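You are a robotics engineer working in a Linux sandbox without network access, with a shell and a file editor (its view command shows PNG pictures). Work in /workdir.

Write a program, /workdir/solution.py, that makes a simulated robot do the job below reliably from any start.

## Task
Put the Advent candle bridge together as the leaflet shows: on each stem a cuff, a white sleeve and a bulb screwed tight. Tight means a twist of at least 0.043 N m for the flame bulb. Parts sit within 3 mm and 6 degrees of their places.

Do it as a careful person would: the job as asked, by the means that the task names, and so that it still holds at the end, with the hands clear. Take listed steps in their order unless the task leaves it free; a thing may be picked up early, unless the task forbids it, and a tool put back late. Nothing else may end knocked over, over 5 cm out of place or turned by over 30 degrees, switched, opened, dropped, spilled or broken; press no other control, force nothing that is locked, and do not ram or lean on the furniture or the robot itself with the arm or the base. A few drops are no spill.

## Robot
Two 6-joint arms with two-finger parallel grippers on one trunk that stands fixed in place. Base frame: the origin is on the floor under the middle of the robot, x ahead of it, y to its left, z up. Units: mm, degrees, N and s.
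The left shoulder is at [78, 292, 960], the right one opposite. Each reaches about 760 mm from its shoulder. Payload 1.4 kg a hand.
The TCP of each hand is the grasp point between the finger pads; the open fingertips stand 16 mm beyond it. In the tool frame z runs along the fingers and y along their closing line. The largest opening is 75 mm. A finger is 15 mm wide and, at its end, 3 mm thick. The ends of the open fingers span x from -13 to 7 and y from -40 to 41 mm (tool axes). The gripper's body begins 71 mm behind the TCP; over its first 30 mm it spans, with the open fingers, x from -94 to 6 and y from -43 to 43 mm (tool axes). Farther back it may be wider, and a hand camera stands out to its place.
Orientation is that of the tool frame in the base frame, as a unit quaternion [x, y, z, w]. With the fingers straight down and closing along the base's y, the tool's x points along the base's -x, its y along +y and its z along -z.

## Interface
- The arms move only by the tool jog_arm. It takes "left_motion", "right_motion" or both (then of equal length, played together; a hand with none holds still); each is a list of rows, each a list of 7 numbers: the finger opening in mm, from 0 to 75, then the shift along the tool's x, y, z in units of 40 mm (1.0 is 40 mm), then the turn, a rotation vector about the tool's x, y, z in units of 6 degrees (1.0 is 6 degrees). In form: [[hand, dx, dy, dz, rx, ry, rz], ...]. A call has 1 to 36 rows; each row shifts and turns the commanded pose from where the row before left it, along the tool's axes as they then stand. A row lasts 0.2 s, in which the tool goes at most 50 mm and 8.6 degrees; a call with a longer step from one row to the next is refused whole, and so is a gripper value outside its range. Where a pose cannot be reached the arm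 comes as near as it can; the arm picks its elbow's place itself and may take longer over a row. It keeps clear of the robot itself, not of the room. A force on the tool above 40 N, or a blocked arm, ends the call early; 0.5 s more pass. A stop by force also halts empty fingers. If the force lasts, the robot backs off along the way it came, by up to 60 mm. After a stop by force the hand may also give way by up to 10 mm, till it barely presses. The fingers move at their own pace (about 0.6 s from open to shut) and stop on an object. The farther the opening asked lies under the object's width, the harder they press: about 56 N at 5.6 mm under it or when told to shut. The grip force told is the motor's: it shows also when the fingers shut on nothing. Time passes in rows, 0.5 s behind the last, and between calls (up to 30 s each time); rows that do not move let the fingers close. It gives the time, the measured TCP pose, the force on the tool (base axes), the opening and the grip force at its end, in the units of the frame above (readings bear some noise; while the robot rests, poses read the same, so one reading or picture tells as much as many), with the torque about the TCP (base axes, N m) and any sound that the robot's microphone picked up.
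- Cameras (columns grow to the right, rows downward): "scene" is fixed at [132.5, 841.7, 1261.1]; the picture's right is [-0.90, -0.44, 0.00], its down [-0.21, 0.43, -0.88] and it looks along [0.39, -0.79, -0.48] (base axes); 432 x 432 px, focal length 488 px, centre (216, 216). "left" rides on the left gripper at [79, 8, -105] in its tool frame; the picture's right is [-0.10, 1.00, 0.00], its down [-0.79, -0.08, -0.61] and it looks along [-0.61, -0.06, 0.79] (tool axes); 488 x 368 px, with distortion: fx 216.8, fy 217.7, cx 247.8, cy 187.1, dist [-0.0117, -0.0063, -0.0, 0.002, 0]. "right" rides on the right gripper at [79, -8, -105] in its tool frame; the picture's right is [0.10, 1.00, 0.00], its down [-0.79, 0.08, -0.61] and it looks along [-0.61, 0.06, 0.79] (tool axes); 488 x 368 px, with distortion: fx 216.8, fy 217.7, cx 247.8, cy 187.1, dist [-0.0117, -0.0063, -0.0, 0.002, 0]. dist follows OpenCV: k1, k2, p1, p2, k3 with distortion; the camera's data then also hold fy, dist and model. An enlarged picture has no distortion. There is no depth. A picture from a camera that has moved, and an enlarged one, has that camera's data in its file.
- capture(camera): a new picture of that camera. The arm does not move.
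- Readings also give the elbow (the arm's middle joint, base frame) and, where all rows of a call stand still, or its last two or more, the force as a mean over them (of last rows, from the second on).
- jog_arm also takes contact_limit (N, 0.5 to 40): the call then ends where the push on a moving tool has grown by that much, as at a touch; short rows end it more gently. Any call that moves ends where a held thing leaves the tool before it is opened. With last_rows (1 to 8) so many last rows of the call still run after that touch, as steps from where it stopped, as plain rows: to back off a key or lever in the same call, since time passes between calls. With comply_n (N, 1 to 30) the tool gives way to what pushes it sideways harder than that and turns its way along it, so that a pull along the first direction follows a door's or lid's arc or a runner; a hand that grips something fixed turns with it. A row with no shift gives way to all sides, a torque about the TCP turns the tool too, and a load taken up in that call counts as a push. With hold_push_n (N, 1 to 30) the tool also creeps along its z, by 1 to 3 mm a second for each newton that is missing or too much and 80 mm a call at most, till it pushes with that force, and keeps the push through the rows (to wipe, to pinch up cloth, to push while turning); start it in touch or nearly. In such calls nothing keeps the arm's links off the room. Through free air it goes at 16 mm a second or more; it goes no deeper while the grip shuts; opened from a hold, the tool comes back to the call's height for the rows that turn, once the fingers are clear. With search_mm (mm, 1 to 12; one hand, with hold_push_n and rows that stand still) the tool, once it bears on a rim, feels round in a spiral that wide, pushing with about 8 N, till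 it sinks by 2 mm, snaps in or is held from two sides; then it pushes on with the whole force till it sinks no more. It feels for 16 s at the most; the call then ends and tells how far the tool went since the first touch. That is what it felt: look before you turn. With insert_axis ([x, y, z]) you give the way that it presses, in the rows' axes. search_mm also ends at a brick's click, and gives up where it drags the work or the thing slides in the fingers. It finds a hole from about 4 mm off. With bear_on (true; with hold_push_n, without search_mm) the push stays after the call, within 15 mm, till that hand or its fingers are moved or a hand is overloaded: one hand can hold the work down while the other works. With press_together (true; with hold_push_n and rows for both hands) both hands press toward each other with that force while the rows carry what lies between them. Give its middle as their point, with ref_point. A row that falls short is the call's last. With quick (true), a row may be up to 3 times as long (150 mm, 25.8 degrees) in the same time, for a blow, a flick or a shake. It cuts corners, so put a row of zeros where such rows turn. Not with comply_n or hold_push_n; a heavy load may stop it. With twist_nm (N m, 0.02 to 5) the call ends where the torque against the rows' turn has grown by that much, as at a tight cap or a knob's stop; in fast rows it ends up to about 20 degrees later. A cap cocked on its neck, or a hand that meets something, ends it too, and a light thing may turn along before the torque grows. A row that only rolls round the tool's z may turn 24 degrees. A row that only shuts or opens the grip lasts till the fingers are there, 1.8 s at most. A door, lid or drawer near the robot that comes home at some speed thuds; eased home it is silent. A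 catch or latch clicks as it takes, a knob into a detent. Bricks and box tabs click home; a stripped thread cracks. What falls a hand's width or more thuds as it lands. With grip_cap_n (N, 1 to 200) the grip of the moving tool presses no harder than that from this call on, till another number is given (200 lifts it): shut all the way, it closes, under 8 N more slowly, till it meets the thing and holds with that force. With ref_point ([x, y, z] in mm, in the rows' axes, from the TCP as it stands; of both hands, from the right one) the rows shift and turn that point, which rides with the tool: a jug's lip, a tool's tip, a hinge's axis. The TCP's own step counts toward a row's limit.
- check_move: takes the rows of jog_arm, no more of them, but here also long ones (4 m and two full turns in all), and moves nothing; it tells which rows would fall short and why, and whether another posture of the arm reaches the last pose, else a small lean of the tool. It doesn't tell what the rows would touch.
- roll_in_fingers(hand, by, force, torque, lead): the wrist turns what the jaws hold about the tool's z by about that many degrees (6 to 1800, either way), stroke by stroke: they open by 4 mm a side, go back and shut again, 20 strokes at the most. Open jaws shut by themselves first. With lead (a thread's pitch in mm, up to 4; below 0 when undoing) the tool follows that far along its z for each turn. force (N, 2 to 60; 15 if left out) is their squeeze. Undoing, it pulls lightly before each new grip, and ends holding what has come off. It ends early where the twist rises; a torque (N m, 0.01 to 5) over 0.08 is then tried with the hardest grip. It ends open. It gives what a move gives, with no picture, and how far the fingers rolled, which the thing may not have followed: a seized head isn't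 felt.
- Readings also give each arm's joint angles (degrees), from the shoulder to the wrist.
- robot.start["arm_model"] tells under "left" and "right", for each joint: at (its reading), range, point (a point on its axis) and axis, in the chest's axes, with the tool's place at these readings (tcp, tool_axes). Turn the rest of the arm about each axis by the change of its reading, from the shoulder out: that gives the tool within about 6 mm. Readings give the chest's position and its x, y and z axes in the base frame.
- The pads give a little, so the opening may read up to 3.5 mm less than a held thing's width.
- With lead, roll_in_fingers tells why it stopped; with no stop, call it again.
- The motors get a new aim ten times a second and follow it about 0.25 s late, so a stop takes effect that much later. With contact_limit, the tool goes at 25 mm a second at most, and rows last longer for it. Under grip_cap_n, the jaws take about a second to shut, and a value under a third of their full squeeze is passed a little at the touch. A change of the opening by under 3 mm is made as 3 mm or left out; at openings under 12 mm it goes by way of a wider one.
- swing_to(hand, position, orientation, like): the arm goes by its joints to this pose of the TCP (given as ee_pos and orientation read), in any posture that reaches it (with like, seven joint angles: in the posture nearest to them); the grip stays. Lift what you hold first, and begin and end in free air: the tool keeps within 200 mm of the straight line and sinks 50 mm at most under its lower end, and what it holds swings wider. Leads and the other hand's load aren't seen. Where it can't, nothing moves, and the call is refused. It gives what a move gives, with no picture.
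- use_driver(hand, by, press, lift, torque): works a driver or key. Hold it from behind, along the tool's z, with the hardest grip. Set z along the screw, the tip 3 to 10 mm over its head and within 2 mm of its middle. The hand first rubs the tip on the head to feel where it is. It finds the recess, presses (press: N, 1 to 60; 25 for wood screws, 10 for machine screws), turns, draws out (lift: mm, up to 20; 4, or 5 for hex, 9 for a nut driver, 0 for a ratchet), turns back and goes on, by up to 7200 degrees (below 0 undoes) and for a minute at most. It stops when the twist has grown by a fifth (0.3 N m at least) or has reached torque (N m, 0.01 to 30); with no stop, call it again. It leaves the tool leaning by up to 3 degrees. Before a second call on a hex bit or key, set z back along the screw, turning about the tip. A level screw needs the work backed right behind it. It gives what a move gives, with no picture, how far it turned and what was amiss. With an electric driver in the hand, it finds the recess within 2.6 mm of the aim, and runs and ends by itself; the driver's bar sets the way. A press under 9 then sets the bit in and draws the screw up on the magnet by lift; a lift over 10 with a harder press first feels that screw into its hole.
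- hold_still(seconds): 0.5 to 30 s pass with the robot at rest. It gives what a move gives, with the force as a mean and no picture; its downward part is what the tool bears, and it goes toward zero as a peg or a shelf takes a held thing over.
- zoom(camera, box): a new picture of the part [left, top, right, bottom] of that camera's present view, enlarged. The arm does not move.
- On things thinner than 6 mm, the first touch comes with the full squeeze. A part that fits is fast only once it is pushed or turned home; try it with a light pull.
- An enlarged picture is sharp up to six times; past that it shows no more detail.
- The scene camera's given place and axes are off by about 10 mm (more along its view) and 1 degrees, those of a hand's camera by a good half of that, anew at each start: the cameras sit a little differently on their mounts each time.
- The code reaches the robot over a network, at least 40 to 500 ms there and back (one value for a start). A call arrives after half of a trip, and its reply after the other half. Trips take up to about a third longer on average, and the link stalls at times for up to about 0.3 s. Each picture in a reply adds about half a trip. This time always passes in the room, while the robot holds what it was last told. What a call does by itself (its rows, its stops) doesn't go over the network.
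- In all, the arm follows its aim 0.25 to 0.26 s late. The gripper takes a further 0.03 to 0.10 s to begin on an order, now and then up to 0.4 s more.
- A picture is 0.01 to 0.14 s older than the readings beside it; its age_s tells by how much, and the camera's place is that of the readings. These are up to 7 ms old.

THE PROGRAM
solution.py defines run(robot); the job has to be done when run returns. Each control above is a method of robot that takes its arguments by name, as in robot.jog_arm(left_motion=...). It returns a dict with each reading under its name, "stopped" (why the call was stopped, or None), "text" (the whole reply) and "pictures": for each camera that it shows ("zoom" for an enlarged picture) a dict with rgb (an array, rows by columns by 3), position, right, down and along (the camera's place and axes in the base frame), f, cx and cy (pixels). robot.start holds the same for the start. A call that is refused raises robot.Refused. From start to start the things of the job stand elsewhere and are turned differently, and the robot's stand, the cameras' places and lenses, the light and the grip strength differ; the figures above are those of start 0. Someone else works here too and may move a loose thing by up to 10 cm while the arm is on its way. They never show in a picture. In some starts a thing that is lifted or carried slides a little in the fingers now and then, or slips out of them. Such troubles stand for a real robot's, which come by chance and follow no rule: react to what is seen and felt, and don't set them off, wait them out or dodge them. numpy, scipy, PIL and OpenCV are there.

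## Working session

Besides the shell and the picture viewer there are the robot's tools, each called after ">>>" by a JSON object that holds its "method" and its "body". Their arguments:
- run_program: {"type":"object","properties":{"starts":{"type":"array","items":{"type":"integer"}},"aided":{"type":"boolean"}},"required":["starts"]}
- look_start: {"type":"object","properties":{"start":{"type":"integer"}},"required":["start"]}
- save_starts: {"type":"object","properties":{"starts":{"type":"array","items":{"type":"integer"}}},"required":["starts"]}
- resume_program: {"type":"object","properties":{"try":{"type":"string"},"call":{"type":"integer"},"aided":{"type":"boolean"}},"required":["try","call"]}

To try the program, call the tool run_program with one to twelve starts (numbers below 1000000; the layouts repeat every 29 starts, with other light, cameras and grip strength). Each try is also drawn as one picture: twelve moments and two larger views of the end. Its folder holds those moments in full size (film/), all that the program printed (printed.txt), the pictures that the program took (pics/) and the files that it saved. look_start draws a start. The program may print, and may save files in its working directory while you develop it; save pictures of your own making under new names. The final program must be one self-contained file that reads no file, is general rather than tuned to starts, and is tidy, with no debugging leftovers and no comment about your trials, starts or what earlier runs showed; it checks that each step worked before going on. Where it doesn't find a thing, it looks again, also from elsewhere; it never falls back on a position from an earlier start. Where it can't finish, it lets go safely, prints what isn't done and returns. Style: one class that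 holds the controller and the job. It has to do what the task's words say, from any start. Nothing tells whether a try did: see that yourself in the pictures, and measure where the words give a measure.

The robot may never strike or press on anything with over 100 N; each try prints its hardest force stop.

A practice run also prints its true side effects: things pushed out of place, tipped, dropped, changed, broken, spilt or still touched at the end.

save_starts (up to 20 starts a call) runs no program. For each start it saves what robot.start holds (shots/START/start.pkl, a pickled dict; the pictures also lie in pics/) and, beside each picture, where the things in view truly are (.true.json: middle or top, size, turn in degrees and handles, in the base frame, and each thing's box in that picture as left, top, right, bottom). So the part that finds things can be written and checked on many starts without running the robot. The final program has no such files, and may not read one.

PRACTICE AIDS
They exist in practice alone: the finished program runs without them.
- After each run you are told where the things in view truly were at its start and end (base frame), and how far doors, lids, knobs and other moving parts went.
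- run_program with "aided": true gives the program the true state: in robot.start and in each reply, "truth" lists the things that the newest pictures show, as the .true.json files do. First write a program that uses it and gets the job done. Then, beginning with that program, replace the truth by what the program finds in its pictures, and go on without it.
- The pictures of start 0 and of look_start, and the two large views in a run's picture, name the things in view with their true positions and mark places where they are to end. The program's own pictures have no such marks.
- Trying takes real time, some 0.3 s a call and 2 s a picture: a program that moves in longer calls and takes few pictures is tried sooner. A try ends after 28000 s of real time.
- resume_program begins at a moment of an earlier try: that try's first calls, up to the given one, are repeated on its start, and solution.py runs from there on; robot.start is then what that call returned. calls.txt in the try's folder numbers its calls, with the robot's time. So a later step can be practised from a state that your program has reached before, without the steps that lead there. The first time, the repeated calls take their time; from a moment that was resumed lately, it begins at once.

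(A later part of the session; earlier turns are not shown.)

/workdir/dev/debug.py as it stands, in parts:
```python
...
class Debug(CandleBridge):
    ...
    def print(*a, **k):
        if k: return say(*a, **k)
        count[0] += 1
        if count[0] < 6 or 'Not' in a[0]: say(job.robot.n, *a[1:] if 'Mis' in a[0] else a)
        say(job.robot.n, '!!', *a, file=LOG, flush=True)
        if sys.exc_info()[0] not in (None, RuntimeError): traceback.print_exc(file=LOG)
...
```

```bash
cd /workdir && sed -n 1061,1480p solution.py
```

```text
        return found + [block(part.pose, (KINDS[part.kind].radius, KINDS[part.kind].half))
                        for part in besides(self.parts + self.mounted, but)]

    def clearance(self, arm, q, opening, obstacles, held=None):
        """How near the arm, and what it holds, comes to the table and the obstacles."""
        poses = self.arm_poses(arm, q)
        tool, aside = poses[6] @ arm.stray, np.multiply.outer(np.asarray(opening) / 2, Y)
        groups = [(poses[link], balls) for link, balls in ARM_BALLS] + [(tool, HAND_BALLS)]
        groups += [(tool @ shift(side * aside), FINGER_BALLS * [1, side, 1, 1]) for side in (-1, 1)]
        if held:
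            groups.append((tool @ held.grip, part_balls(held.kind)))
        centres = np.concatenate([carry(pose, balls[:, :3]) for pose, balls in groups], -2)
        radii = np.concatenate([balls[:, 3] for _, balls in groups])
        return (np.minimum(distance(obstacles, centres), centres[..., 2] - TABLE) - radii).min(-1)

    def route(self, arm, start, goal):
        """A clear path of the joints: straight if it may be, else raised at the shoulder."""
        obstacles, opening = self.obstacles(), self.reply[arm.name + '_opening']
        ends = self.clearance(arm, np.array([start, goal]), opening, obstacles, arm.held) - 1
        home = self.solve(arm, posted(arm, PASSING))
        best = (-np.inf, None)
        for via, (up, down) in product(([], [home]), sorted(product((0, 8, 16, 28), repeat=2), key=sum)):
            corners = [start, start - up * np.eye(6)[1], *via, goal - down * np.eye(6)[1], goal]
            path = np.vstack([np.linspace(a, b, int(np.ceil(norm((b - a) / [2, 2, 2, 5, 5, 7]))) + 1)[1:]
                              for a, b in zip(corners, corners[1:])] + [goal])
            points = place(links(np.vstack([start, path]))[6])
            wanted = np.minimum(np.minimum(ends[0] + norm(points[1:] - points[0]) / 5,
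                                           ends[1] + norm(points[1:] - points[-1]) / 5), 18)
            slack = (self.clearance(arm, path, opening, obstacles, arm.held) - wanted).min()
            best = max(best, (slack, path), key=first)
            if slack >= 0:
                break
        return best[1]

    def rate(self, arm, poses, lifts, opening=None, obstacles=None):
        """What it costs to have the tool in each of the poses, lifted by each of the lifts;
        infinite where the arm can't, or would touch one of the obstacles."""
        q = self.solve(arm, lifted(poses, np.array(lifts, float)[:, None]))
        room = leeway(q).min(0)
        cost = np.where(room > 3, 12 / np.maximum(room, 1), np.inf)
        for layer, lift in zip(q, lifts):
            fine = np.isfinite(cost)
            if obstacles and fine.any():
                gap = self.clearance(arm, layer[fine], np.broadcast_to(opening, cost.shape)[fine], obstacles)
                cost[fine] += np.where(gap > min(0.8 + lift / 12, 5), 3 / np.maximum(gap, 1) ** 1.5, np.inf)
        return cost

    def rate_descent(self, arm, poses, opening, obstacles):
        """Like rate, for coming down to poses in which the fingertips may be close to the table."""
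        cost = self.rate(arm, poses, (0,), opening, obstacles)
        fine = np.isfinite(cost)
        if fine.any():
            opening = np.broadcast_to(opening, cost.shape)[fine]
            cost[fine] = self.rate(arm, poses[fine], (3, 10, 22, 40, LIFT), opening, obstacles)
        return cost

    def best_grasp(self, parts, stem, arms, now=None):
        """The best grasp of one of the parts, with regard to mounting it afterwards. With the
        tool's pose now, grasps near it are preferred."""
        best = Record(cost=np.inf)
        for part, arm in product(parts, arms):
            ways, onward = grasps(part.kind, part.pose), {}
            cost = ways.costs + detour(now, ways.poses)
            cost += self.rate_descent(arm, ways.poses, ways.openings, self.obstacles(part))
            for k in np.argsort(cost):
                if cost[k] >= best.cost:
                    break
                grip = ways.grips[k]
                key = (*np.round(axis_of(grip)[::2] * 12), *np.round(place(grip) / 5))
                if key not in onward:
                    onward[key] = min(self.mounting(arm, part.kind, grip, stem).cost, STAGING)
                if cost[k] + onward[key] < best.cost:
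                    best = Record(cost=cost[k] + onward[key], arm=arm, part=part, pose=ways.poses[k],
                                  opening=ways.openings[k], grip=grip, askew=ways.askew[k], push=None)
        return best

    def best_shove(self, parts, arms, now=None):
        """The best way to push one of the parts with shut fingers to where it can be grasped."""
        best = Record(cost=np.inf)
        azimuth, lean, roll = combos(range(-180, 180, 15), range(-15, 61, 15), (0, 90, -90))
        tools = fingertips(azimuth, lean, roll)
        for part, arm, angle in product(parts, arms, range(0, 360, 45)):
            size, obstacles, balls = KINDS[part.kind], self.obstacles(part), part_balls(part.kind)
            lying = slope(axis_of(part.pose)) > 45
            way = turn(Z, heading(axis_of(part.pose)) + angle)[:3, 0]
            steps = np.linspace(0, SHOVE, 4)[:, None, None] * way
            gaps = (distance(obstacles, carry(part.pose, balls[:, :3]) + steps + 2 * Z) - balls[:, 3]).min(1)
            moved = shift(SHOVE * way) @ part.pose
            if (lying and angle % 90 or gaps.min() < min(gaps[0], 0) - 1
                    or self.inland(place(moved)) < min(self.inland(place(part.pose)), 60)):
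                continue
            endways = lying and angle % 180 == 0
            start = place(part.pose) - ((size.half if endways else size.radius) + 9) * way
            push = (SHOVE + 6) * way
            rise = self.floor(start + post(6, 0, 0)[:, None] + steps[:, 0]).max() + 1.2 - start[2]
            poses = shift(start + rise * Z) @ tools
            cost = self.rate_descent(arm, poses, 0, self.obstacles()) + self.rate_descent(
                arm, shift(push) @ poses, 0, obstacles)
            cost += detour(now, poses) + abs(lean - 15) / 30 + abs(roll) / 60 + 2 * endways + max(rise, 0) / 2
            if cost.min() < best.cost and rise < 0.75 * size.radius:
                ways = grasps(part.kind, self.rested(part.kind, moved))
                cost += min((ways.costs + self.rate_descent(arm, ways.poses, ways.openings, obstacles)).min(), 15)
                if cost.min() < best.cost:
                    best = Record(cost=cost.min(), arm=arm, part=part, pose=poses[cost.argmin()], opening=0,
                                  push=push, moved=moved)
        return best

    def choose(self, parts, stem, arms, now=None):
        """A grasp of one of the parts, or a shove if grasping is too awkward or has failed twice."""
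        grasp = self.best_grasp(parts, stem, arms, now)
        if grasp.cost > STAGING + 9 or self.misses > 1:
            shove = self.best_shove(parts, arms, now)
            if shove.cost < min(grasp.cost + 9 * self.misses, 40):
                return shove
        return grasp

    def over_stem(self, kind, grip, stem, azimuth):
        """The tool poses at which a held part just touches the top of a stem."""
        pose = inverse(grip)
        pose = turn(Z, azimuth + 90 - heading(pose[:3, 1])) @ pose
        return shift(place(self.on_stem(stem, KINDS[kind].half))) @ pose

    def mounting(self, arm, kind, grip, stem, height=RETREAT):
        """The best way to set a held part on a stem, coming from that height: its cost, the
        azimuth, and the grip with the right end up."""
        size, azimuth, obstacles = KINDS[kind], np.arange(-180.0, 180, 6), self.obstacles()
        ways = []
        for end in [grip] if kind == 'bulb' else [grip, grip @ turn(Y, 180)]:
            poses = lifted(self.over_stem(kind, end, stem, azimuth), -size.depth)
            cost = np.maximum(self.rate(arm, poses, (0, size.depth + height), 2 * size.radius + 12, obstacles),
                              self.rate(arm, poses, (0, size.depth), 2 * size.radius, obstacles))
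            if kind == 'bulb' and from_top(end):    # its sinking in is then harder to make out
                cost += 1.5 + max(slope(-axis_of(end)) - 62, 0) / 5
            ways.append(Record(cost=cost.min(), azimuth=azimuth[cost.argmin()], grip=end, height=height))
        return min(ways, key=lambda way: way.cost)

    def resting_place(self, arm, stem):
        """The tool pose in which to set the held part down, so that it can be taken in a better way;
        failing that, the one in which it was taken."""
        held, obstacles = arm.held, self.obstacles()
        x, y = combos(range(290, 600, 22), range(-620, 621, 22))
        spots = np.column_stack([x, y, 0 * x])
        spots[:, 2] = self.floor(spots)
        around = spots[:, None] + np.vstack([post(radius, 5, 5)[:28:2] for radius in (14, 28, 42)])
        spots = spots[(distance(obstacles, around).min(1) > 4.5) & (self.inland(spots) > 45)
                      & (np.ptp(self.floor(around), axis=1) == 0)]
        upright = inverse(held.grip)
        upright = turn(Z, 90 - heading(upright[:3, 1])) @ upright
        # Where the hand would meet the table, the part is let go a little tilted.
        fingers = axis_of(turn(Y, KINDS[held.kind].rests) @ upright)
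        leans = np.degrees(np.arctan2(fingers[:, 0], -fingers[:, 2]))
        tilt, excess = min(zip(KINDS[held.kind].rests, leans - np.clip(leans, -30, 45)), key=lambda way: abs(way[1]))
        rest = along(np.zeros(3), axis_of(turn(Y, tilt)))
        rise = shift(-carry(rest, KINDS[held.kind].shape.points)[:, 2].min() * Z)
        frames = (shift(spots)[:, None] @ turn(Z, np.arange(-180, 180, 20)) @ rise).reshape(-1, 4, 4)
        poses = lifted(frames @ turn(Y, tilt + excess) @ upright, abs(excess) / 3)
        cost = self.rate(arm, poses, (0, LIFT))
        frames, poses, cost = (values[np.isfinite(cost)] for values in (frames, poses, cost))
        ways = grasps(held.kind, rest)
        tips = place(rise @ ways.poses @ shift(FINGERTIP))
        extra = ways.costs + 9 * (tips[:, 2] < 1.2)
        plain = np.flatnonzero(extra < extra.min() + 0.45)
        options = []
        for other, k in product(self.arms, plain[::len(plain) // 40 + 1]):
            onward = min(self.mounting(other, held.kind, ways.grips[k], stem).cost, STAGING + 3 * (other is arm))
            total = cost + onward + self.rate(other, frames @ ways.poses[k], (0, LIFT))
            options += [(total[n], other, k, n) for n in np.argsort(total)[:60:3]]
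        best = (np.inf, held.origin)
        for total, other, k, n in sorted(options, key=first)[:300]:
            if total < best[0]:
                total += self.rate(arm, poses[n:n + 1], (4, 20, LIFT), ways.openings[k], obstacles)[0]
                retake = self.rate(other, frames[n:n + 1] @ ways.poses[k], (4, 20, LIFT), ways.openings[k], obstacles)
                best = min(best, (total + min(retake[0], STAGING), poses[n]), key=first)
        return best[1]

    def viewpoints(self, arm, part):
        """Yields two arms and tool poses, well apart, for a look at a part on its stem from the side."""
        azimuth, lean, far = combos(range(-180, 180, 15), (25, 40) if part.kind == 'bulb' else (5, 20), (60, 100))
        seat = self.on_stem(part.stem, KINDS[part.kind].seat)
        poses = tool_at(place(seat), azimuth, lean) @ shift(far[:, None] * [0.5, 0, -1])
        costs = np.array([self.rate(other, poses, (0, 30), 60, self.obstacles()) + (other is not arm)
                          for other in self.arms])
        costs += far / 100 + 4 * (turn(Z, azimuth)[:, :3, 0] @ seat[:3, 0]) ** 2
        for _ in range(2):
            which, k = np.unravel_index(costs.argmin(), costs.shape)
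            if costs[which, k] < np.inf:
                yield self.arms[which], poses[k]
            costs[:, abs(wrap(azimuth - azimuth[k])) < 25] = np.inf

    def stroke(self, arm, bulb):
        """The best sweep in which the arm can turn a bulb: its lean, its ends and its cost."""
        leans, azimuths = np.arange(-10, 61, 5), np.arange(170, -171, -10)
        lean, azimuth = combos(leans, azimuths)
        poses, obstacles = self.at_bulb(bulb, azimuth, lean), self.obstacles(bulb)
        cost = np.maximum(*(self.rate(arm, poses, (0,), opening, obstacles) for opening in (16, 32)))
        entry = self.rate(arm, poses, (15, 30, RETREAT), 32, obstacles)
        cost, entry = np.reshape([cost, entry], (2, len(leans), -1))
        return min((Record(arm=arm, lean=leans[row], start=azimuths[k], end=azimuths[k + steps],
                           cost=cost[row, k:k + steps + 1].max() + entry[row, k] + 30 / steps + abs(leans[row]) / 15)
                    for row, k, steps in product(range(len(leans)), range(len(azimuths)), range(3, 16))
                    if k + steps < len(azimuths)), key=lambda way: way.cost)

    def at_bulb(self, bulb, azimuth, lean):
        """The tool poses that hold a bulb in its socket by its widest part."""
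        return tool_at(place(self.on_stem(bulb.stem, 16)), azimuth, lean) @ shift(-PAD)

    def awkwardness(self, spots):
        """How hard the stems would be to work at, with the base at these spots."""
        poses = on_table(spots)
        reach = np.array([carry(poses, STEM_TOPS)[..., :2] - place(arm.mount)[:2] for arm in self.arms])
        nearer, farther = np.sort(norm(reach), 0)
        in_line = abs((unit(reach) * poses[..., None, :2, 0]).sum(-1))
        cost = ((np.maximum(nearer - 440, 0) / 80) ** 2 + (np.maximum(340 - nearer, 0) / 50) ** 2
                + np.maximum(farther - 520, 0) / 300 * [0, 1, 2, 1, 0]
                + np.where(norm(reach[0]) < norm(reach[1]), *in_line) ** 4 * np.maximum(nearer - 400, 0) / 200)
        return cost.sum(-1) + (np.maximum(375 - carry(poses, STEM_TOPS)[..., 0], 0) ** 2).sum(-1) / 4000

    def base_move(self):
        """How to bring the base to a handier spot, if that is worth it: the arm, the tool's pose
        on the base, and the spot."""
        here, obstacles = self.mean[self.base.slots], self.obstacles(self.base)
        x, y, angle = combos(range(330, 540, 15), range(-240, 241, 20), range(-80, 81, 10))
        spots = np.column_stack([x, here[1] + y, here[2] + angle])
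        cost = self.awkwardness(spots) + norm(spots[:, :2] - here[:2]) / 300 + abs(angle) / 150 + 1.5
        worth = cost < self.awkwardness(here)
        spots, cost = spots[worth], cost[worth]
        plate = np.array(list(product(np.linspace(-162, 162, 19), (-40, -20, 0, 20, 40), [4.0])))
        plates = carry(on_table(spots), plate)
        cost += np.where((distance(obstacles, plates).min(1) > 12) & (self.inland(plates).min(1) > 20), 0, np.inf)
        for part in self.parts:
            cost += np.maximum(75 - norm(plates - place(part.pose)).min(1), 0) / 40
        azimuth, lean = combos(range(-180, 180, 10), (20, 30, 40))
        grips = tool_at(STEM_TOPS[2] - 33 * Z, azimuth, lean)
        starts = [self.rate(arm, on_table(here) @ grips, (0, 30, LIFT), 45, self.obstacles()) for arm in self.arms]
        for k in np.argsort(cost)[:300]:
            path = on_table(np.linspace(here, spots[k], 13))
            if cost[k] < self.awkwardness(here) and distance(obstacles, carry(path[1:], plate + 12 * Z)).min() > 7:
                ways = [start + (40 - lean) / 20 + self.rate(arm, path[6] @ grips, (20,))
                        + self.rate(arm, path[-1] @ grips, (0, LIFT), 45, obstacles)
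                        for arm, start in zip(self.arms, starts)]
                if np.min(ways) < 6:
                    which, way = np.unravel_index(np.argmin(ways), np.shape(ways))
                    return self.arms[which], grips[way], spots[k]
        return None

    # -------------------------------------------------------------- moving

    def anchor(self, arm):
        """Gives the arm its aim outright, since that drifts over many rows."""
        pose = arm.mount @ links(arm.aim)[6]
        with suppress(self.robot.Refused):
            self.reply = self.robot.swing_to(hand=arm.name, position=place(pose).tolist(),
                                             like=list(self.reply[arm.name + '_joint angles']),
                                             orientation=Rotation.from_matrix(pose[:3, :3]).as_quat().tolist())

    def send(self, arm, aims, **options):
        """Plays joint aims as rows of the tool."""
        rows = []
        for aim in aims:
            step = twist(inverse(links(arm.aim)[6]) @ links(aim)[6])
            count = int(max(norm(step[:3]) / 42, norm(step[3:]) / 7.6)) + 1
            poses = links(np.linspace(arm.aim, aim, count + 1))[6]
            rows += (twist(inverse(poses[:-1]) @ poses[1:]) / np.repeat([40, 6], 3)).tolist()
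            arm.aim = aim
        for k in range(0, len(rows), 36):
            motion = [[float(arm.opening), *row] for row in rows[k:k + 36]]
            self.reply = self.robot.jog_arm(**{arm.name + '_motion': motion}, **options)
            if self.reply['stopped']:
                arm.aim = self.readings(arm)
                raise RuntimeError(self.reply['stopped'])

    def follow(self, arm, path, rest=0):
        """Leads the joints along a path, each aim being ahead by as much as its joint will trail."""
        reached, ways = self.joints(arm), [np.zeros(6)]
        for q in path:
            moves = abs(q - reached) > 0.07
            ways.append(np.where(moves, np.sign(q - reached), ways[-1]))
            reached = np.where(moves, q, reached)
        load = torques(path, [(6, arm.load, (0, 0, 0))])
        torque = torques(path) + load
        trail = ways[1:] * (PLAY + FRICTION[0] + FRICTION[1] * abs(torque))
        aims = path + trail - SAG[0] - SAG[1] * torque - load / STIFFNESS
        self.send(arm, [*aims] + [aims[-1]] * rest)

    def trace(self, arm, poses, rest=0):
        self.follow(arm, self.solve(arm, poses), rest)

    def slide(self, arm, pose, step=18):
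        """Moves the tool to a pose in a straight line."""
        start = self.tool(arm)
        way = twist(inverse(start) @ pose)
        shares = np.linspace(0, 1, int(max(norm(way[:3]) / step, norm(way[3:]) / 5)) + 2)[1:]
        self.trace(arm, start @ nudge(shares[:, None] * way))

    def settle(self, arm, pose, tolerance=1.4):
        """Slides to a pose, and tries again while the tool has stopped too far from it."""
        for _ in range(4):
            self.slide(arm, pose)
            if norm(place(pose) - place(self.tool(arm))) < tolerance:
                break

    def travel(self, arm, pose, opening=None):
        """Takes the tool to a pose on a clear way, the other arm being parked."""
        for other in self.arms:
            if other is not arm and not other.parked:
                self.park(other)
        arm.stray, arm.parked = np.eye(4), False
        arm.opening = arm.opening if opening is None else opening
        self.follow(arm, self.route(arm, self.joints(arm), self.solve(arm, pose)))
        self.anchor(arm)

    def park(self, arm, station=PARKING):
        arm.stray = np.eye(4)
        self.follow(arm, self.route(arm, self.joints(arm), self.solve(arm, posted(arm, station))))
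        arm.parked = True

    def grip(self, arm, opening, force=200):
        arm.opening = opening
        self.send(arm, [arm.aim], grip_cap_n=force)

    def grips(self, arm, radius):
        """Whether the fingers have stopped on something of that radius."""
        return -5 < self.reply[arm.name + '_opening'] - 2 * radius < 2.5

    def bear(self, arm, load):
        """Takes up a load (kg) or hands it back, the tool staying where it is."""
        change = torques(self.joints(arm), [(6, load - arm.load, (0, 0, 0))]) / STIFFNESS
        arm.load = load
        self.send(arm, np.linspace(arm.aim, arm.aim - change, 5)[1:])

    def circle_down(self, arm, pose, depth):
        """Lowers the tool from a pose in a narrowing spiral, so that a held part finds its way in."""
        k = np.arange(24)
        radius = np.interp(k, [0, 3, 23], [0, 3.5, 0.3])
        spiral = np.column_stack([radius * np.cos(k * np.pi / 3), radius * np.sin(k * np.pi / 3), -depth * k / 23])
        self.trace(arm, shift(spiral) @ pose)

    def rise(self, arm, height):
        """Lifts the tool straight up, by that much if the arm can."""
        poses = lifted(self.tool(arm), np.linspace(height, 0, 7))
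        self.slide(arm, poses[np.argmax(leeway(self.solve(arm, poses)) > 0.5)])

    # -------------------------------------------------------------- looking

    def snap(self, arm, box=None):
        """A view through the hand's camera, or enlarged from a box of it."""
        if box is None:
            reply = self.robot.capture(camera=arm.name)
        else:
            reply = self.robot.zoom(camera=arm.name, box=[int(edge) for edge in box])
        self.reply = {**self.reply, **reply}
        return self.view_from(arm, reply['pictures']['zoom' if box else arm.name])

    def close_up(self, view, point):
        """An enlarged view of a point, from where a wide one was just taken."""
        half = np.array([96, 72])
        middle = project(view, place(inverse(view.camera) @ shift(point)))
        middle = np.clip(middle, half, view.rgb.shape[1::-1] - half).round()
        return self.snap(view.arm, [*middle - half, *middle + half])

    def look(self, arm):
        """Takes a view, and corrects the hand's pose by the base and the boards in it."""
        view = self.snap(arm)
        self.loosen(self.base, 0.4)
        if not self.base_lost and not self.locate(view) and view.misfits:
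            for mark in view.misfits:
                self.loosen(mark, 8)
            self.locate(view)
        view.moved = view.misfits
        if self.base_lost or any(mark is self.base for mark in view.moved):
            self.base_lost = True
            self.find_base(view)
        elif view.moved:
            self.locate(view, besides([mark for mark in self.marks if mark.shape], *view.moved))
        arm.stray = inverse(self.arm_poses(arm, view.q)[6]) @ view.tool
        return view

    def watch(self, arm):
        """Looks before a step at the base, making sure of the base and of what the hand holds."""
        if arm.held and not self.grips(arm, KINDS[arm.held.kind].radius):
            raise RuntimeError(f'the {KINDS[arm.held.kind].name} has slipped out')
        view = self.look(arm)
        if self.base_lost:
            raise RuntimeError('the base is not where it was')
        if arm.held:
            self.fit_held(self.close_up(view, place(view.tool @ arm.held.grip)))
        return view

    def fit_held(self, view):
        """Corrects the grip by a view. The pads centre a part, but it may slide and tilt between them."""
        held = view.arm.held
        body, from_tool = KINDS[held.kind].shape, inverse(view.camera) @ view.tool
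        others, axis = self.in_the_way(view, but=body), axis_of(held.taken)
        centred = shift(place(held.taken) * [1, 0, 1]) @ turn(Y, np.degrees(np.arctan2(axis[0], axis[2])))
        fits = []
        for slide, pitch, aside in SLIPS:
            start = shift(PAD) @ turn(Y, pitch) @ shift(-PAD) @ centred @ shift(slide * Z) @ turn(X, aside)

            def scenes(x):
                return [(view, [(body, from_tool @ stirred(start, x))] + others, [0])]

            spread = np.array([2, 2, 2, 4, 4] if aside else [2, 0.6, 2, 2, 4])
            x, _, edges = fit(scenes, np.zeros(5), np.zeros(5), np.diag(spread ** -2.0), False)
            grip, quality = stirred(start, x), sharpness(view, edges[0])
            change = norm(place(grip) - place(held.taken)) / 100 + norm(axis_of(grip) - axis) / 3.5
            fits.append((quality - change, quality, grip))
            if fits[0][1] > (0.6 if held.kind == 'bulb' else 0.5):
                break
        _, held.quality, grip = max(fits, key=first)
        if held.quality > 0.4:
            held.grip = grip

    def survey(self):
        """Looks over the table with both hands, learns the arms' errors and finds the things."""
        views = []
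        for arm in self.arms:
            for station in SURVEY:
                self.travel(arm, posted(arm, station))
                if arm.opening == 75:
                    self.locate(self.snap(arm, [130, 100, 360, 273]), [], fingers=True)
```

```bash
cd /workdir && sed -n 1481,1877p solution.py
```

```text
                    self.grip(arm, 0)
                views.append(self.snap(arm))
        views.sort(key=lambda view: -view.colours['red'].sum())
        if not any(self.find_base(view) for view in views[:6]):
            raise RuntimeError('the base is not to be seen')
        for view in views:
            if view.colours['red'].sum() > 3000:
                self.locate(view)
        for _ in range(2):
            self.find_boards([view for view in views if view.located])
            for view in views:
                self.locate(view)
            self.tell_boards([view for view in views if view.located])
        views = [view for view in views if view.located]
        self.map_table(views)
        self.find_parts(views)

    def search(self, point):
        """Looks again from one place after another, nearest to a point first, till nothing is missing."""
        change = ((0, 0, 30, 0, 0), (70, -40, 30, -25, 0), (30, 50, 30, 25, 0))[self.searches % 3]
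        outlooks = [(arm, posted(arm, station)) for arm in self.arms for station in np.add(SURVEY, change)]
        outlooks.sort(key=lambda outlook: norm(place(outlook[1] @ shift([-60, 0, 200])) - point))
        views = []
        for arm, pose in outlooks:
            boards_known = all(mark.shape for mark in self.boards)
            if boards_known and not self.base_lost and not any(map(self.missing, KINDS)):
                return
            if np.isinf(self.rate(arm, pose[None], (0,))):
                continue
            self.travel(arm, pose, 0)
            view = self.look(arm)
            if not self.base_lost:
                views.append(view)
                if not boards_known:
                    self.find_boards(views)
                    self.tell_boards(views)
                if self.task and self.missing(self.task[0]) and not self.seated(*self.task):
                    shown, height = self.sighting(view, *self.task)
                    if shown > 1.5:
                        self.note(*self.task, height)
                self.find_parts(views[-3:])
        self.searches += 1

    def review(self, arm, target):
        """Corrects the loose parts round the target by a close look, and tells if that is still there."""
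        view, point = self.watch(arm), place(target.pose)
        for mark in besides(view.moved, self.base):
            if norm(place(self.pose_of(mark)) - point) < 200:
                mark.shape = None
                self.parts = [part for part in self.parts if norm(place(part.pose) - place(self.pose_of(mark))) > 200]
                raise RuntimeError('a board is not where it was')
        for part in [part for part in self.parts if norm(place(part.pose) - point) < 110]:
            views = [view, self.close_up(view, point)] if part is target else [view]
            found = self.best_fit(views, part.kind, part.pose, 8)
            if found.merit > 1.1 and (part is target or norm(place(found.pose) - place(part.pose)) < 5):
                part.pose = found.pose
            elif part is target or (found.merit < 0.7 and found.edges[0].amount > 20):
                self.parts = besides(self.parts, part)
        self.find_parts([view], (point[0] - 150, point[0] + 150, point[1] - 150, point[1] + 150))
        return any(part is target for part in self.parts)

    def sighting(self, view, kind, stem):
        """How well a view shows a part of this kind on the stem, and at what height."""
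        size, others = KINDS[kind], self.in_the_way(view, but=self.seated(kind, stem))

        def scenes(x):
            return [(view, [(size.shape, inverse(view.camera) @ stirred(self.on_stem(stem, 0), x))] + others, [0])]

        fits = []
        for height in np.arange(size.seat, size.half - size.depth + 3, THREAD):
            x = np.array([0, 0, height, 0, 0], float)
            x, _, edges = fit(scenes, x, x, np.diag(np.array([0.7, 0.7, 2, 2, 2]) ** -2.0), False)
            fits.append((merit(scenes(x[None]), edges), x[2]))
        return fits[0] if kind != 'bulb' and fits[0][0] > max(fits)[0] - 0.3 else max(fits)

    def note(self, kind, stem, height):
        """Takes down that a part is on a stem at this height."""
        self.mounted.append(Record(kind=kind, stem=stem, height=height, pose=self.on_stem(stem, height),
                                   seen=False, done=False, turns=0, twists=[]))

    def confirm(self, part, highest):
        """Makes sure that a part is on its stem, and tells if it is no higher than that.

        What the hand doesn't see well from where it is, is looked at from the side."""
        arm = self.at_work()
        best = self.sighting(self.watch(arm), part.kind, part.stem)
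        for other, pose in self.viewpoints(arm, part):
            if best[0] > 1.35 and best[1] < highest:
                break
            self.travel(other, pose, 60)
            seen = self.sighting(self.watch(other), part.kind, part.stem)
            best = seen if seen[0] > 1.35 else max(best, seen)
        if best[0] < 1.2:
            self.mounted = besides(self.mounted, part)
            raise RuntimeError(f'the {KINDS[part.kind].name} is not on its stem')
        part.seen, part.height, part.pose = True, best[1], self.on_stem(part.stem, best[1])
        return part.height < highest

    def in_socket(self, arm, stem, touching):
        """Whether the held bulb stands in its socket: its tip shows where it then has to be and, unless
        the camera looks down on it, the tool has sunk well below the pose of the first touch."""
        view, held, size = self.watch(arm), arm.held, KINDS['bulb']
        tip = place(view.tool @ held.grip @ shift(size.half * Z))
        miss = tip - place(self.on_stem(stem, size.seat + THREAD + size.half))
        if norm(np.cross(miss, unit(tip - place(view.camera)))) > 1.5:
            return False
        return held.quality > 0.47 if from_top(held.grip) else self.sunk(arm, touching) > 3.4

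    # -------------------------------------------------------------- the steps

    def bring_base(self):
        """Carries the base by its middle stem to where both arms can work at it; tells if it was there."""
        move = self.base_move()
        if move is None:
            return True
        arm, grip, spot = move
        self.travel(arm, lifted(self.pose_of(self.base) @ grip, LIFT), 45)
        before = self.pose_of(self.base)
        self.watch(arm)
        start, end = self.pose_of(self.base) @ grip, on_table(spot) @ grip
        if norm(twist(inverse(before) @ self.pose_of(self.base))) > 10:
            return False
        self.settle(arm, start, 1.5)
        self.grip(arm, 0)
        if not self.grips(arm, STEM_RADIUS):
            raise RuntimeError('the fingers missed the stem')
        self.bear(arm, BASE_MASS)
        for pose, step in ((lifted(start, 17), 5), (lifted(end, 17), 8), (end, 4)):
            self.slide(arm, pose, step)
            if not self.grips(arm, STEM_RADIUS):
                raise RuntimeError('the base has slipped out')
        self.bear(arm, 0)
        self.grip(arm, 45)
        self.loosen(self.base, 5, spot)
        self.rise(arm, LIFT)
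        self.watch(arm)
        return False

    def line_up(self, kind, stem):
        """Brings a tool over a loose part, and plans anew from a close look till the plan holds."""
        way = None
        for _ in range(5):
            parts = [part for part in self.parts if part.kind == kind]
            if not way or way.cost == np.inf:
                way = self.choose(parts, stem, self.arms)
            if way.cost == np.inf:
                self.parts = besides(self.parts, *parts)
                raise RuntimeError(f'no {KINDS[kind].name} is in sight and within reach')
            arm, part = way.arm, way.part
            self.travel(arm, lifted(way.pose, LIFT), way.opening)
            way = self.review(arm, part) and self.choose([part], stem, [arm], self.tool(arm))
            if way and way.cost < np.inf and detour(self.tool(arm), way.pose[None]) < 1.3:
                return way
        raise RuntimeError(f'the {KINDS[kind].name} could not be lined up')

    def fetch(self, kind, stem):
        """Picks up the part that suits the stem best, or shoves or turns it so that this can be done."""
        way = self.line_up(kind, stem)
        arm, size = way.arm, KINDS[kind]
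        arm.opening = way.opening
        self.slide(arm, lifted(way.pose, 45))
        self.settle(arm, lifted(way.pose, 18), 2)
        self.settle(arm, lifted(way.pose, -0.5), 1.8)
        if way.push is not None:
            self.slide(arm, shift(way.push) @ way.pose, 3)
            way.part.pose, self.misses = way.moved, 0
            self.rise(arm, LIFT)
            return
        taken = inverse(self.tool(arm)) @ way.pose @ way.grip
        self.grip(arm, 0, size.squeeze)
        self.misses += 1
        if not self.grips(arm, size.radius):
            raise RuntimeError(f'the fingers missed the {size.name}')
        if way.askew:   # it has turned into line, but may not be held well
            way.part.pose, self.misses = self.rested(kind, way.pose @ way.grip), 0
            self.grip(arm, 2 * size.radius + 14)
            self.rise(arm, LIFT)
            return
        arm.held = Record(kind=kind, grip=taken, taken=taken, origin=way.pose, quality=0, refused=False)
        self.parts = besides(self.parts, way.part)
        self.slide(arm, lifted(way.pose, LIFT))
        self.watch(arm)
        self.misses = 0

    def let_go(self, arm):
        """Relaxes the arm, opens the fingers and lifts them clear."""
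        held, arm.held = arm.held, None
        self.slide(arm, self.tool(arm))
        self.grip(arm, 2 * KINDS[held.kind].radius + 12)

    def set_down(self, arm, stem):
        """Lays the held part where it can be taken in a better way."""
        held, pose = arm.held, self.resting_place(arm, stem)
        self.travel(arm, lifted(pose, LIFT))
        self.watch(arm)
        lying = pose @ held.grip
        drop = shift(place(self.rested(held.kind, lying)) - place(lying))
        self.slide(arm, lifted(drop @ pose, 12))
        self.settle(arm, drop @ pose, 1.2)
        self.let_go(arm)
        self.parts.append(Record(kind=held.kind, pose=along(place(drop @ lying), axis_of(lying))))
        self.rise(arm, LIFT)

    def insert(self, arm, stem, touching):
        """Feels the held part onto or into the stem from just above it; tells if it went."""
        self.settle(arm, lifted(touching, 4))
        self.circle_down(arm, touching, 9 if from_top(arm.held.grip) else 6.5)
        self.loosen(self.base, 1)
        if arm.held.kind == 'bulb':
            return self.in_socket(arm, stem, touching)
        for depth, least in ((7, 2.5), (14, 9.5), (KINDS[arm.held.kind].depth, 20)):
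            self.slide(arm, lifted(self.tool(arm), self.sunk(arm, touching) - depth), 5)
            if self.sunk(arm, touching) < least:
                return False
        return True

    def mount(self, arm, stem, way):
        """Sets the held part on the stem."""
        held, size = arm.held, KINDS[arm.held.kind]
        if way.grip is not held.grip:
            held.grip, held.taken = way.grip, held.taken @ turn(Y, 180)

        def above(height):
            return lifted(self.over_stem(held.kind, held.grip, stem, way.azimuth), height)

        self.travel(arm, above(way.height))
        self.watch(arm)
        for probe in PROBES:
            if np.isinf(self.rate(arm, above(0)[None], (-size.depth, HOVER), 2 * size.radius, self.obstacles())):
                raise RuntimeError(f'the {size.name} has to be brought up another way')
            self.settle(arm, above(HOVER), 2)
            self.watch(arm)
            if self.insert(arm, stem, shift(probe * turn(Z, way.azimuth)[:3, 0]) @ above(0)):
                break
        else:
            held.refused = True
            raise RuntimeError(f'the {size.name} does not go onto its stem')
        self.let_go(arm)
        self.note(held.kind, stem, size.seat + THREAD * (held.kind == 'bulb'))
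        self.rise(arm, size.depth + RETREAT)

    def check(self, part):
        """Looks if a bulb stands in its socket, or if another part has come down to its seat."""
        size = KINDS[part.kind]
        if part.kind == 'bulb':
            self.confirm(part, size.half)
        elif self.confirm(part, size.seat + 3.5):
            part.height, part.done = size.seat, True

    def press(self, part):
        """Pushes a cuff or a sleeve down that has stuck on its stem, the fingers astride the stem."""
        size, part.seen = KINDS[part.kind], False
        poses = shift(place(self.on_stem(part.stem, size.seat + size.half))) @ fingertips(
            *combos(range(-180, 180, 10), (0, 15, 30, 45), (0,)))
        clear, opening = RETREAT - size.seat - size.half, size.radius + 8
        costs = [self.rate(arm, poses, (4, clear / 2, clear), opening, self.obstacles(part)) for arm in self.arms]
        if np.min(costs) == np.inf:
            raise RuntimeError(f'no arm can press the {size.name} down')
        which, k = np.unravel_index(np.argmin(costs), np.shape(costs))
        arm = self.arms[which]
        self.travel(arm, lifted(poses[k], clear), opening)
        self.watch(arm)
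        self.settle(arm, lifted(poses[k], part.height - size.seat + 8))
        for height in np.arange(part.height - size.seat, -3, -6):
            self.circle_down(arm, lifted(poses[k], height), 5)
            if self.sunk(arm, lifted(poses[k], height)) < -6:
                break
        self.slide(arm, lifted(poses[k], clear))

    def turn_bulb(self, arm, poses):
        """Grips a bulb, turns it through the poses and lets it go; gives the twist at the end."""
        self.grip(arm, 0, SCREW_SQUEEZE)
        if not self.grips(arm, KINDS['bulb'].radius):
            raise RuntimeError('the bulb is not in its socket')
        try:
            self.trace(arm, poses, 2)
            felt = self.reply[arm.name + '_ft_torque'][2]
        except RuntimeError as stop:
            if 'left the tool' not in str(stop):
                raise
            felt = 4 * TIGHT    # the bulb has stayed behind, so the pads have slipped on it
        self.grip(arm, 32)
        return felt

    def screw(self, bulb):
        """Turns a bulb home in strokes, till the fingers slip on it with more twist than it needs."""
        bulb.seen = False
        way = min((self.stroke(arm, bulb) for arm in self.arms), key=lambda way: way.cost)
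        if way.cost == np.inf:
            raise RuntimeError('no arm can turn the bulb')
        arm, sweep = way.arm, way.start - way.end
        self.travel(arm, lifted(self.at_bulb(bulb, way.start, way.lean), RETREAT), 32)
        self.watch(arm)
        poses = self.at_bulb(bulb, np.linspace(way.start, way.end, int(sweep / 7.2) + 2), way.lean)
        sinking = lifted(poses, -np.linspace(0.5, 1 + PITCH * sweep / 360, len(poses)))
        self.settle(arm, poses[0])
        while True:
            bulb.turns += sweep / 360
            bulb.twists.append((bulb.turns, self.turn_bulb(arm, sinking[1:])))
            free = [felt for turns, felt in bulb.twists if turns < THREAD / PITCH - 0.3]
            home = [felt for turns, felt in bulb.twists if turns > THREAD / PITCH + 0.2]
            risen = len(home) > 1 and np.mean(home) > np.mean(free) + 1.3 * TIGHT
            if risen or len(home) > 4:
                break
            self.trace(arm, poses[-2::-1])
            self.anchor(arm)
        bulb.turns, bulb.twists = 0, []
        self.loosen(self.base, 1)
        self.rise(arm, RETREAT)
        if not self.confirm(bulb, KINDS['bulb'].seat + THREAD * (0.65 if risen else 0.4)):
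            raise RuntimeError('the bulb is not screwed home')
        bulb.height, bulb.done = KINDS['bulb'].seat, True

    def install(self, kind, stem):
        """Takes the next step towards having a part of this kind home on the stem; tells if it was."""
        self.task = kind, stem
        part, arm = self.seated(kind, stem), self.holding()
        if arm:
            ways = (self.mounting(arm, arm.held.kind, arm.held.grip, stem, RETREAT / k) for k in (1, 2))
            way = next((way for way in ways if way.cost < STAGING + 3), None)
            if part or arm.held.kind != kind or arm.held.refused or not way:
                self.set_down(arm, stem)
            else:
                self.mount(arm, stem, way)
        elif not part:
            self.fetch(kind, stem)
        elif part.done:
            return True
        elif not part.seen:
            self.check(part)
        elif kind == 'bulb':
            self.screw(part)
        else:
            self.press(part)
        return False

    def recover(self):
        """After a mishap: gets the hand clear, and looks for what has gone astray."""
        arm = self.at_work()
        if arm.load:
            self.bear(arm, 0)
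            self.base_lost = True
        if arm.held and not self.grips(arm, KINDS[arm.held.kind].radius):
            arm.held = None
        elif not arm.held:
            self.grip(arm, min(self.reply[arm.name + '_opening'] + 12, 75))
        self.rise(arm, LIFT)
        self.search(place(self.tool(arm)))

    def persist(self, step, mishaps):
        """Repeats a step till it says that it is done, mending up to so many mishaps on the way."""
        for _ in range(3 * mishaps + 6):
            mending, self.amiss = self.amiss, False
            try:
                if mending:
                    self.recover()
                elif step() is not False:
                    return True
            except (RuntimeError, ValueError, self.robot.Refused) as trouble:
                print('Mishap:', trouble)
                self.amiss, mishaps = not mending, mishaps - 1
                if mishaps < 0:
                    break
        return False

    def assemble(self):
        """Mounts the parts in the leaflet's order, leaving out stems whose lower part is missing."""
        self.persist(lambda: self.search(np.array([450, 0, TABLE])), 2)
        failed = set()
        for kind, size in KINDS.items():
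            if kind != 'bulb':
                self.persist(self.bring_base, 2)
            for stem in size.stems:
                if stem in failed or not self.persist(lambda: self.install(kind, stem), 9):
                    failed.add(stem)
                    print(f'Not done: the {size.name} on stem {stem + 1}')

    def finish(self):
        """Lays down what a hand still holds, and takes the hands up and away."""
        if self.holding():
            self.set_down(self.holding(), 2)
        for arm in sorted(self.arms, key=lambda arm: arm.parked):
            self.park(arm, FAREWELL)

    def run(self):
        for arm in self.arms:
            arm.aim = self.readings(arm)
            self.anchor(arm)
        if self.persist(self.survey, 3):
            self.assemble()
        else:
            print('Not done: the base was not found, so nothing is mounted')
        self.persist(self.finish, 3)


def run(robot):
    CandleBridge(robot).run()
```

```bash
cd /workdir && python - <<'E'
import re
for f in ['src/b_shapes.py','src/e_class.py','src/g_see.py','src/c_vision.py','src/f_model.py','src/h_plan.py']:
    s=open(f).read(); print(f, repr(s[:40]), repr(s[-30:]))
s=open('src/e_class.py').read()
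if not s.endswith('\n\n'): open('src/e_class.py','w').write(s+'\n')
s=open('src/g_see.py').read(); open('src/g_see.py','w').write(s.rstrip('\n')+'\n'+('' if open('src/h_plan.py').read().startswith('\n') else '\n'))
s=open('src/b_shapes.py').read(); open('src/b_shapes.py','w').write(s.rstrip('\n')+'\n'+'\n'*(2-(len(open('src/c_vision.py').read())-len(open('src/c_vision.py').read().lstrip('\n')))))
E
./mk.sh final; cat tmp/src_v6/*.py | diff - solution.py; grep -n -B3 -- '# ------' solution.py | grep -v '^--$' | cut -c1-70 | head -70; cp solution.py tmp/final_v7.py; cp -r src tmp/src_v7; python -c "print([s%29 for s in range(1000,1012)])"
```

```text
src/b_shapes.py '# --------------------------------------' 's it is screwed in\nPITCH = 2\n\n'
src/e_class.py '\n# -------------------------------------' '(on_table([600, 0, 0]), 1400)\n'
src/g_see.py '    # ----------------------------------' '.T + self.rim[:, 2]).max(-1)\n\n'
src/c_vision.py '# --------------------------------------' 't(flame(7), flame(2)))]),\n]\n\n\n'
src/f_model.py '    # ----------------------------------' 'self.mean[mark.slots] = spot\n\n'
src/h_plan.py '\n    # ---------------------------------' ' spots[k]\n        return None\n'
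1878 solution.py
299a300
> 
757a759
> 
1050d1051
< 
21-first = itemgetter(0)
22-
23-
24:# -----------------------------------------------------------------
119-    return [thing for thing in things if all(thing is not other fo
120-
121-
122:# ----------------------------------------------------------------
195-    return np.hstack([np.radians(np.cross(axes, levers)), axes]).T
196-
197-
198:# ----------------------------------------------------------------
298-PITCH = 2
299-
300-
301:# ----------------------------------------------------------------
496-            'hole': ramp(light, -0.5, -1.0)}
497-
498-
499:# ----------------------------------------------------------------
591-]
592-
593-
594:# ----------------------------------------------------------------
710-    return lifted(tools, (balls[:, 3] - carry(tools, balls[:, :3])
711-
712-
713:# ----------------------------------------------------------------
757-        self.rim = np.array([[-1.0, 0, 200]])
758-        self.leaflet = stand(on_table([600, 0, 0]), 1400)
759-
760:    # ------------------------------------------------------------
824-        if spot is not None:
825-            self.mean[mark.slots] = spot
826-
827:    # ------------------------------------------------------------
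1050-        """How far the points are inside the table's rim."""
1051-        return -(points[..., :2] @ self.rim[:, :2].T + self.rim[:
1052-
1053:    # -----------------------------------------------------------
1304-                    return self.arms[which], grips[way], spots[k]
1305-        return None
1306-
1307:    # -----------------------------------------------------------
1401-        poses = lifted(self.tool(arm), np.linspace(height, 0, 7))
1402-        self.slide(arm, poses[np.argmax(leeway(self.solve(arm, po
1403-
1404:    # -----------------------------------------------------------
1587-            return False
1588-        return held.quality > 0.47 if from_top(held.grip) else se
1589-
1590:    # -----------------------------------------------------------
[14, 15, 16, 17, 18, 19, 20, 21, 22, 23, 24, 25]
```

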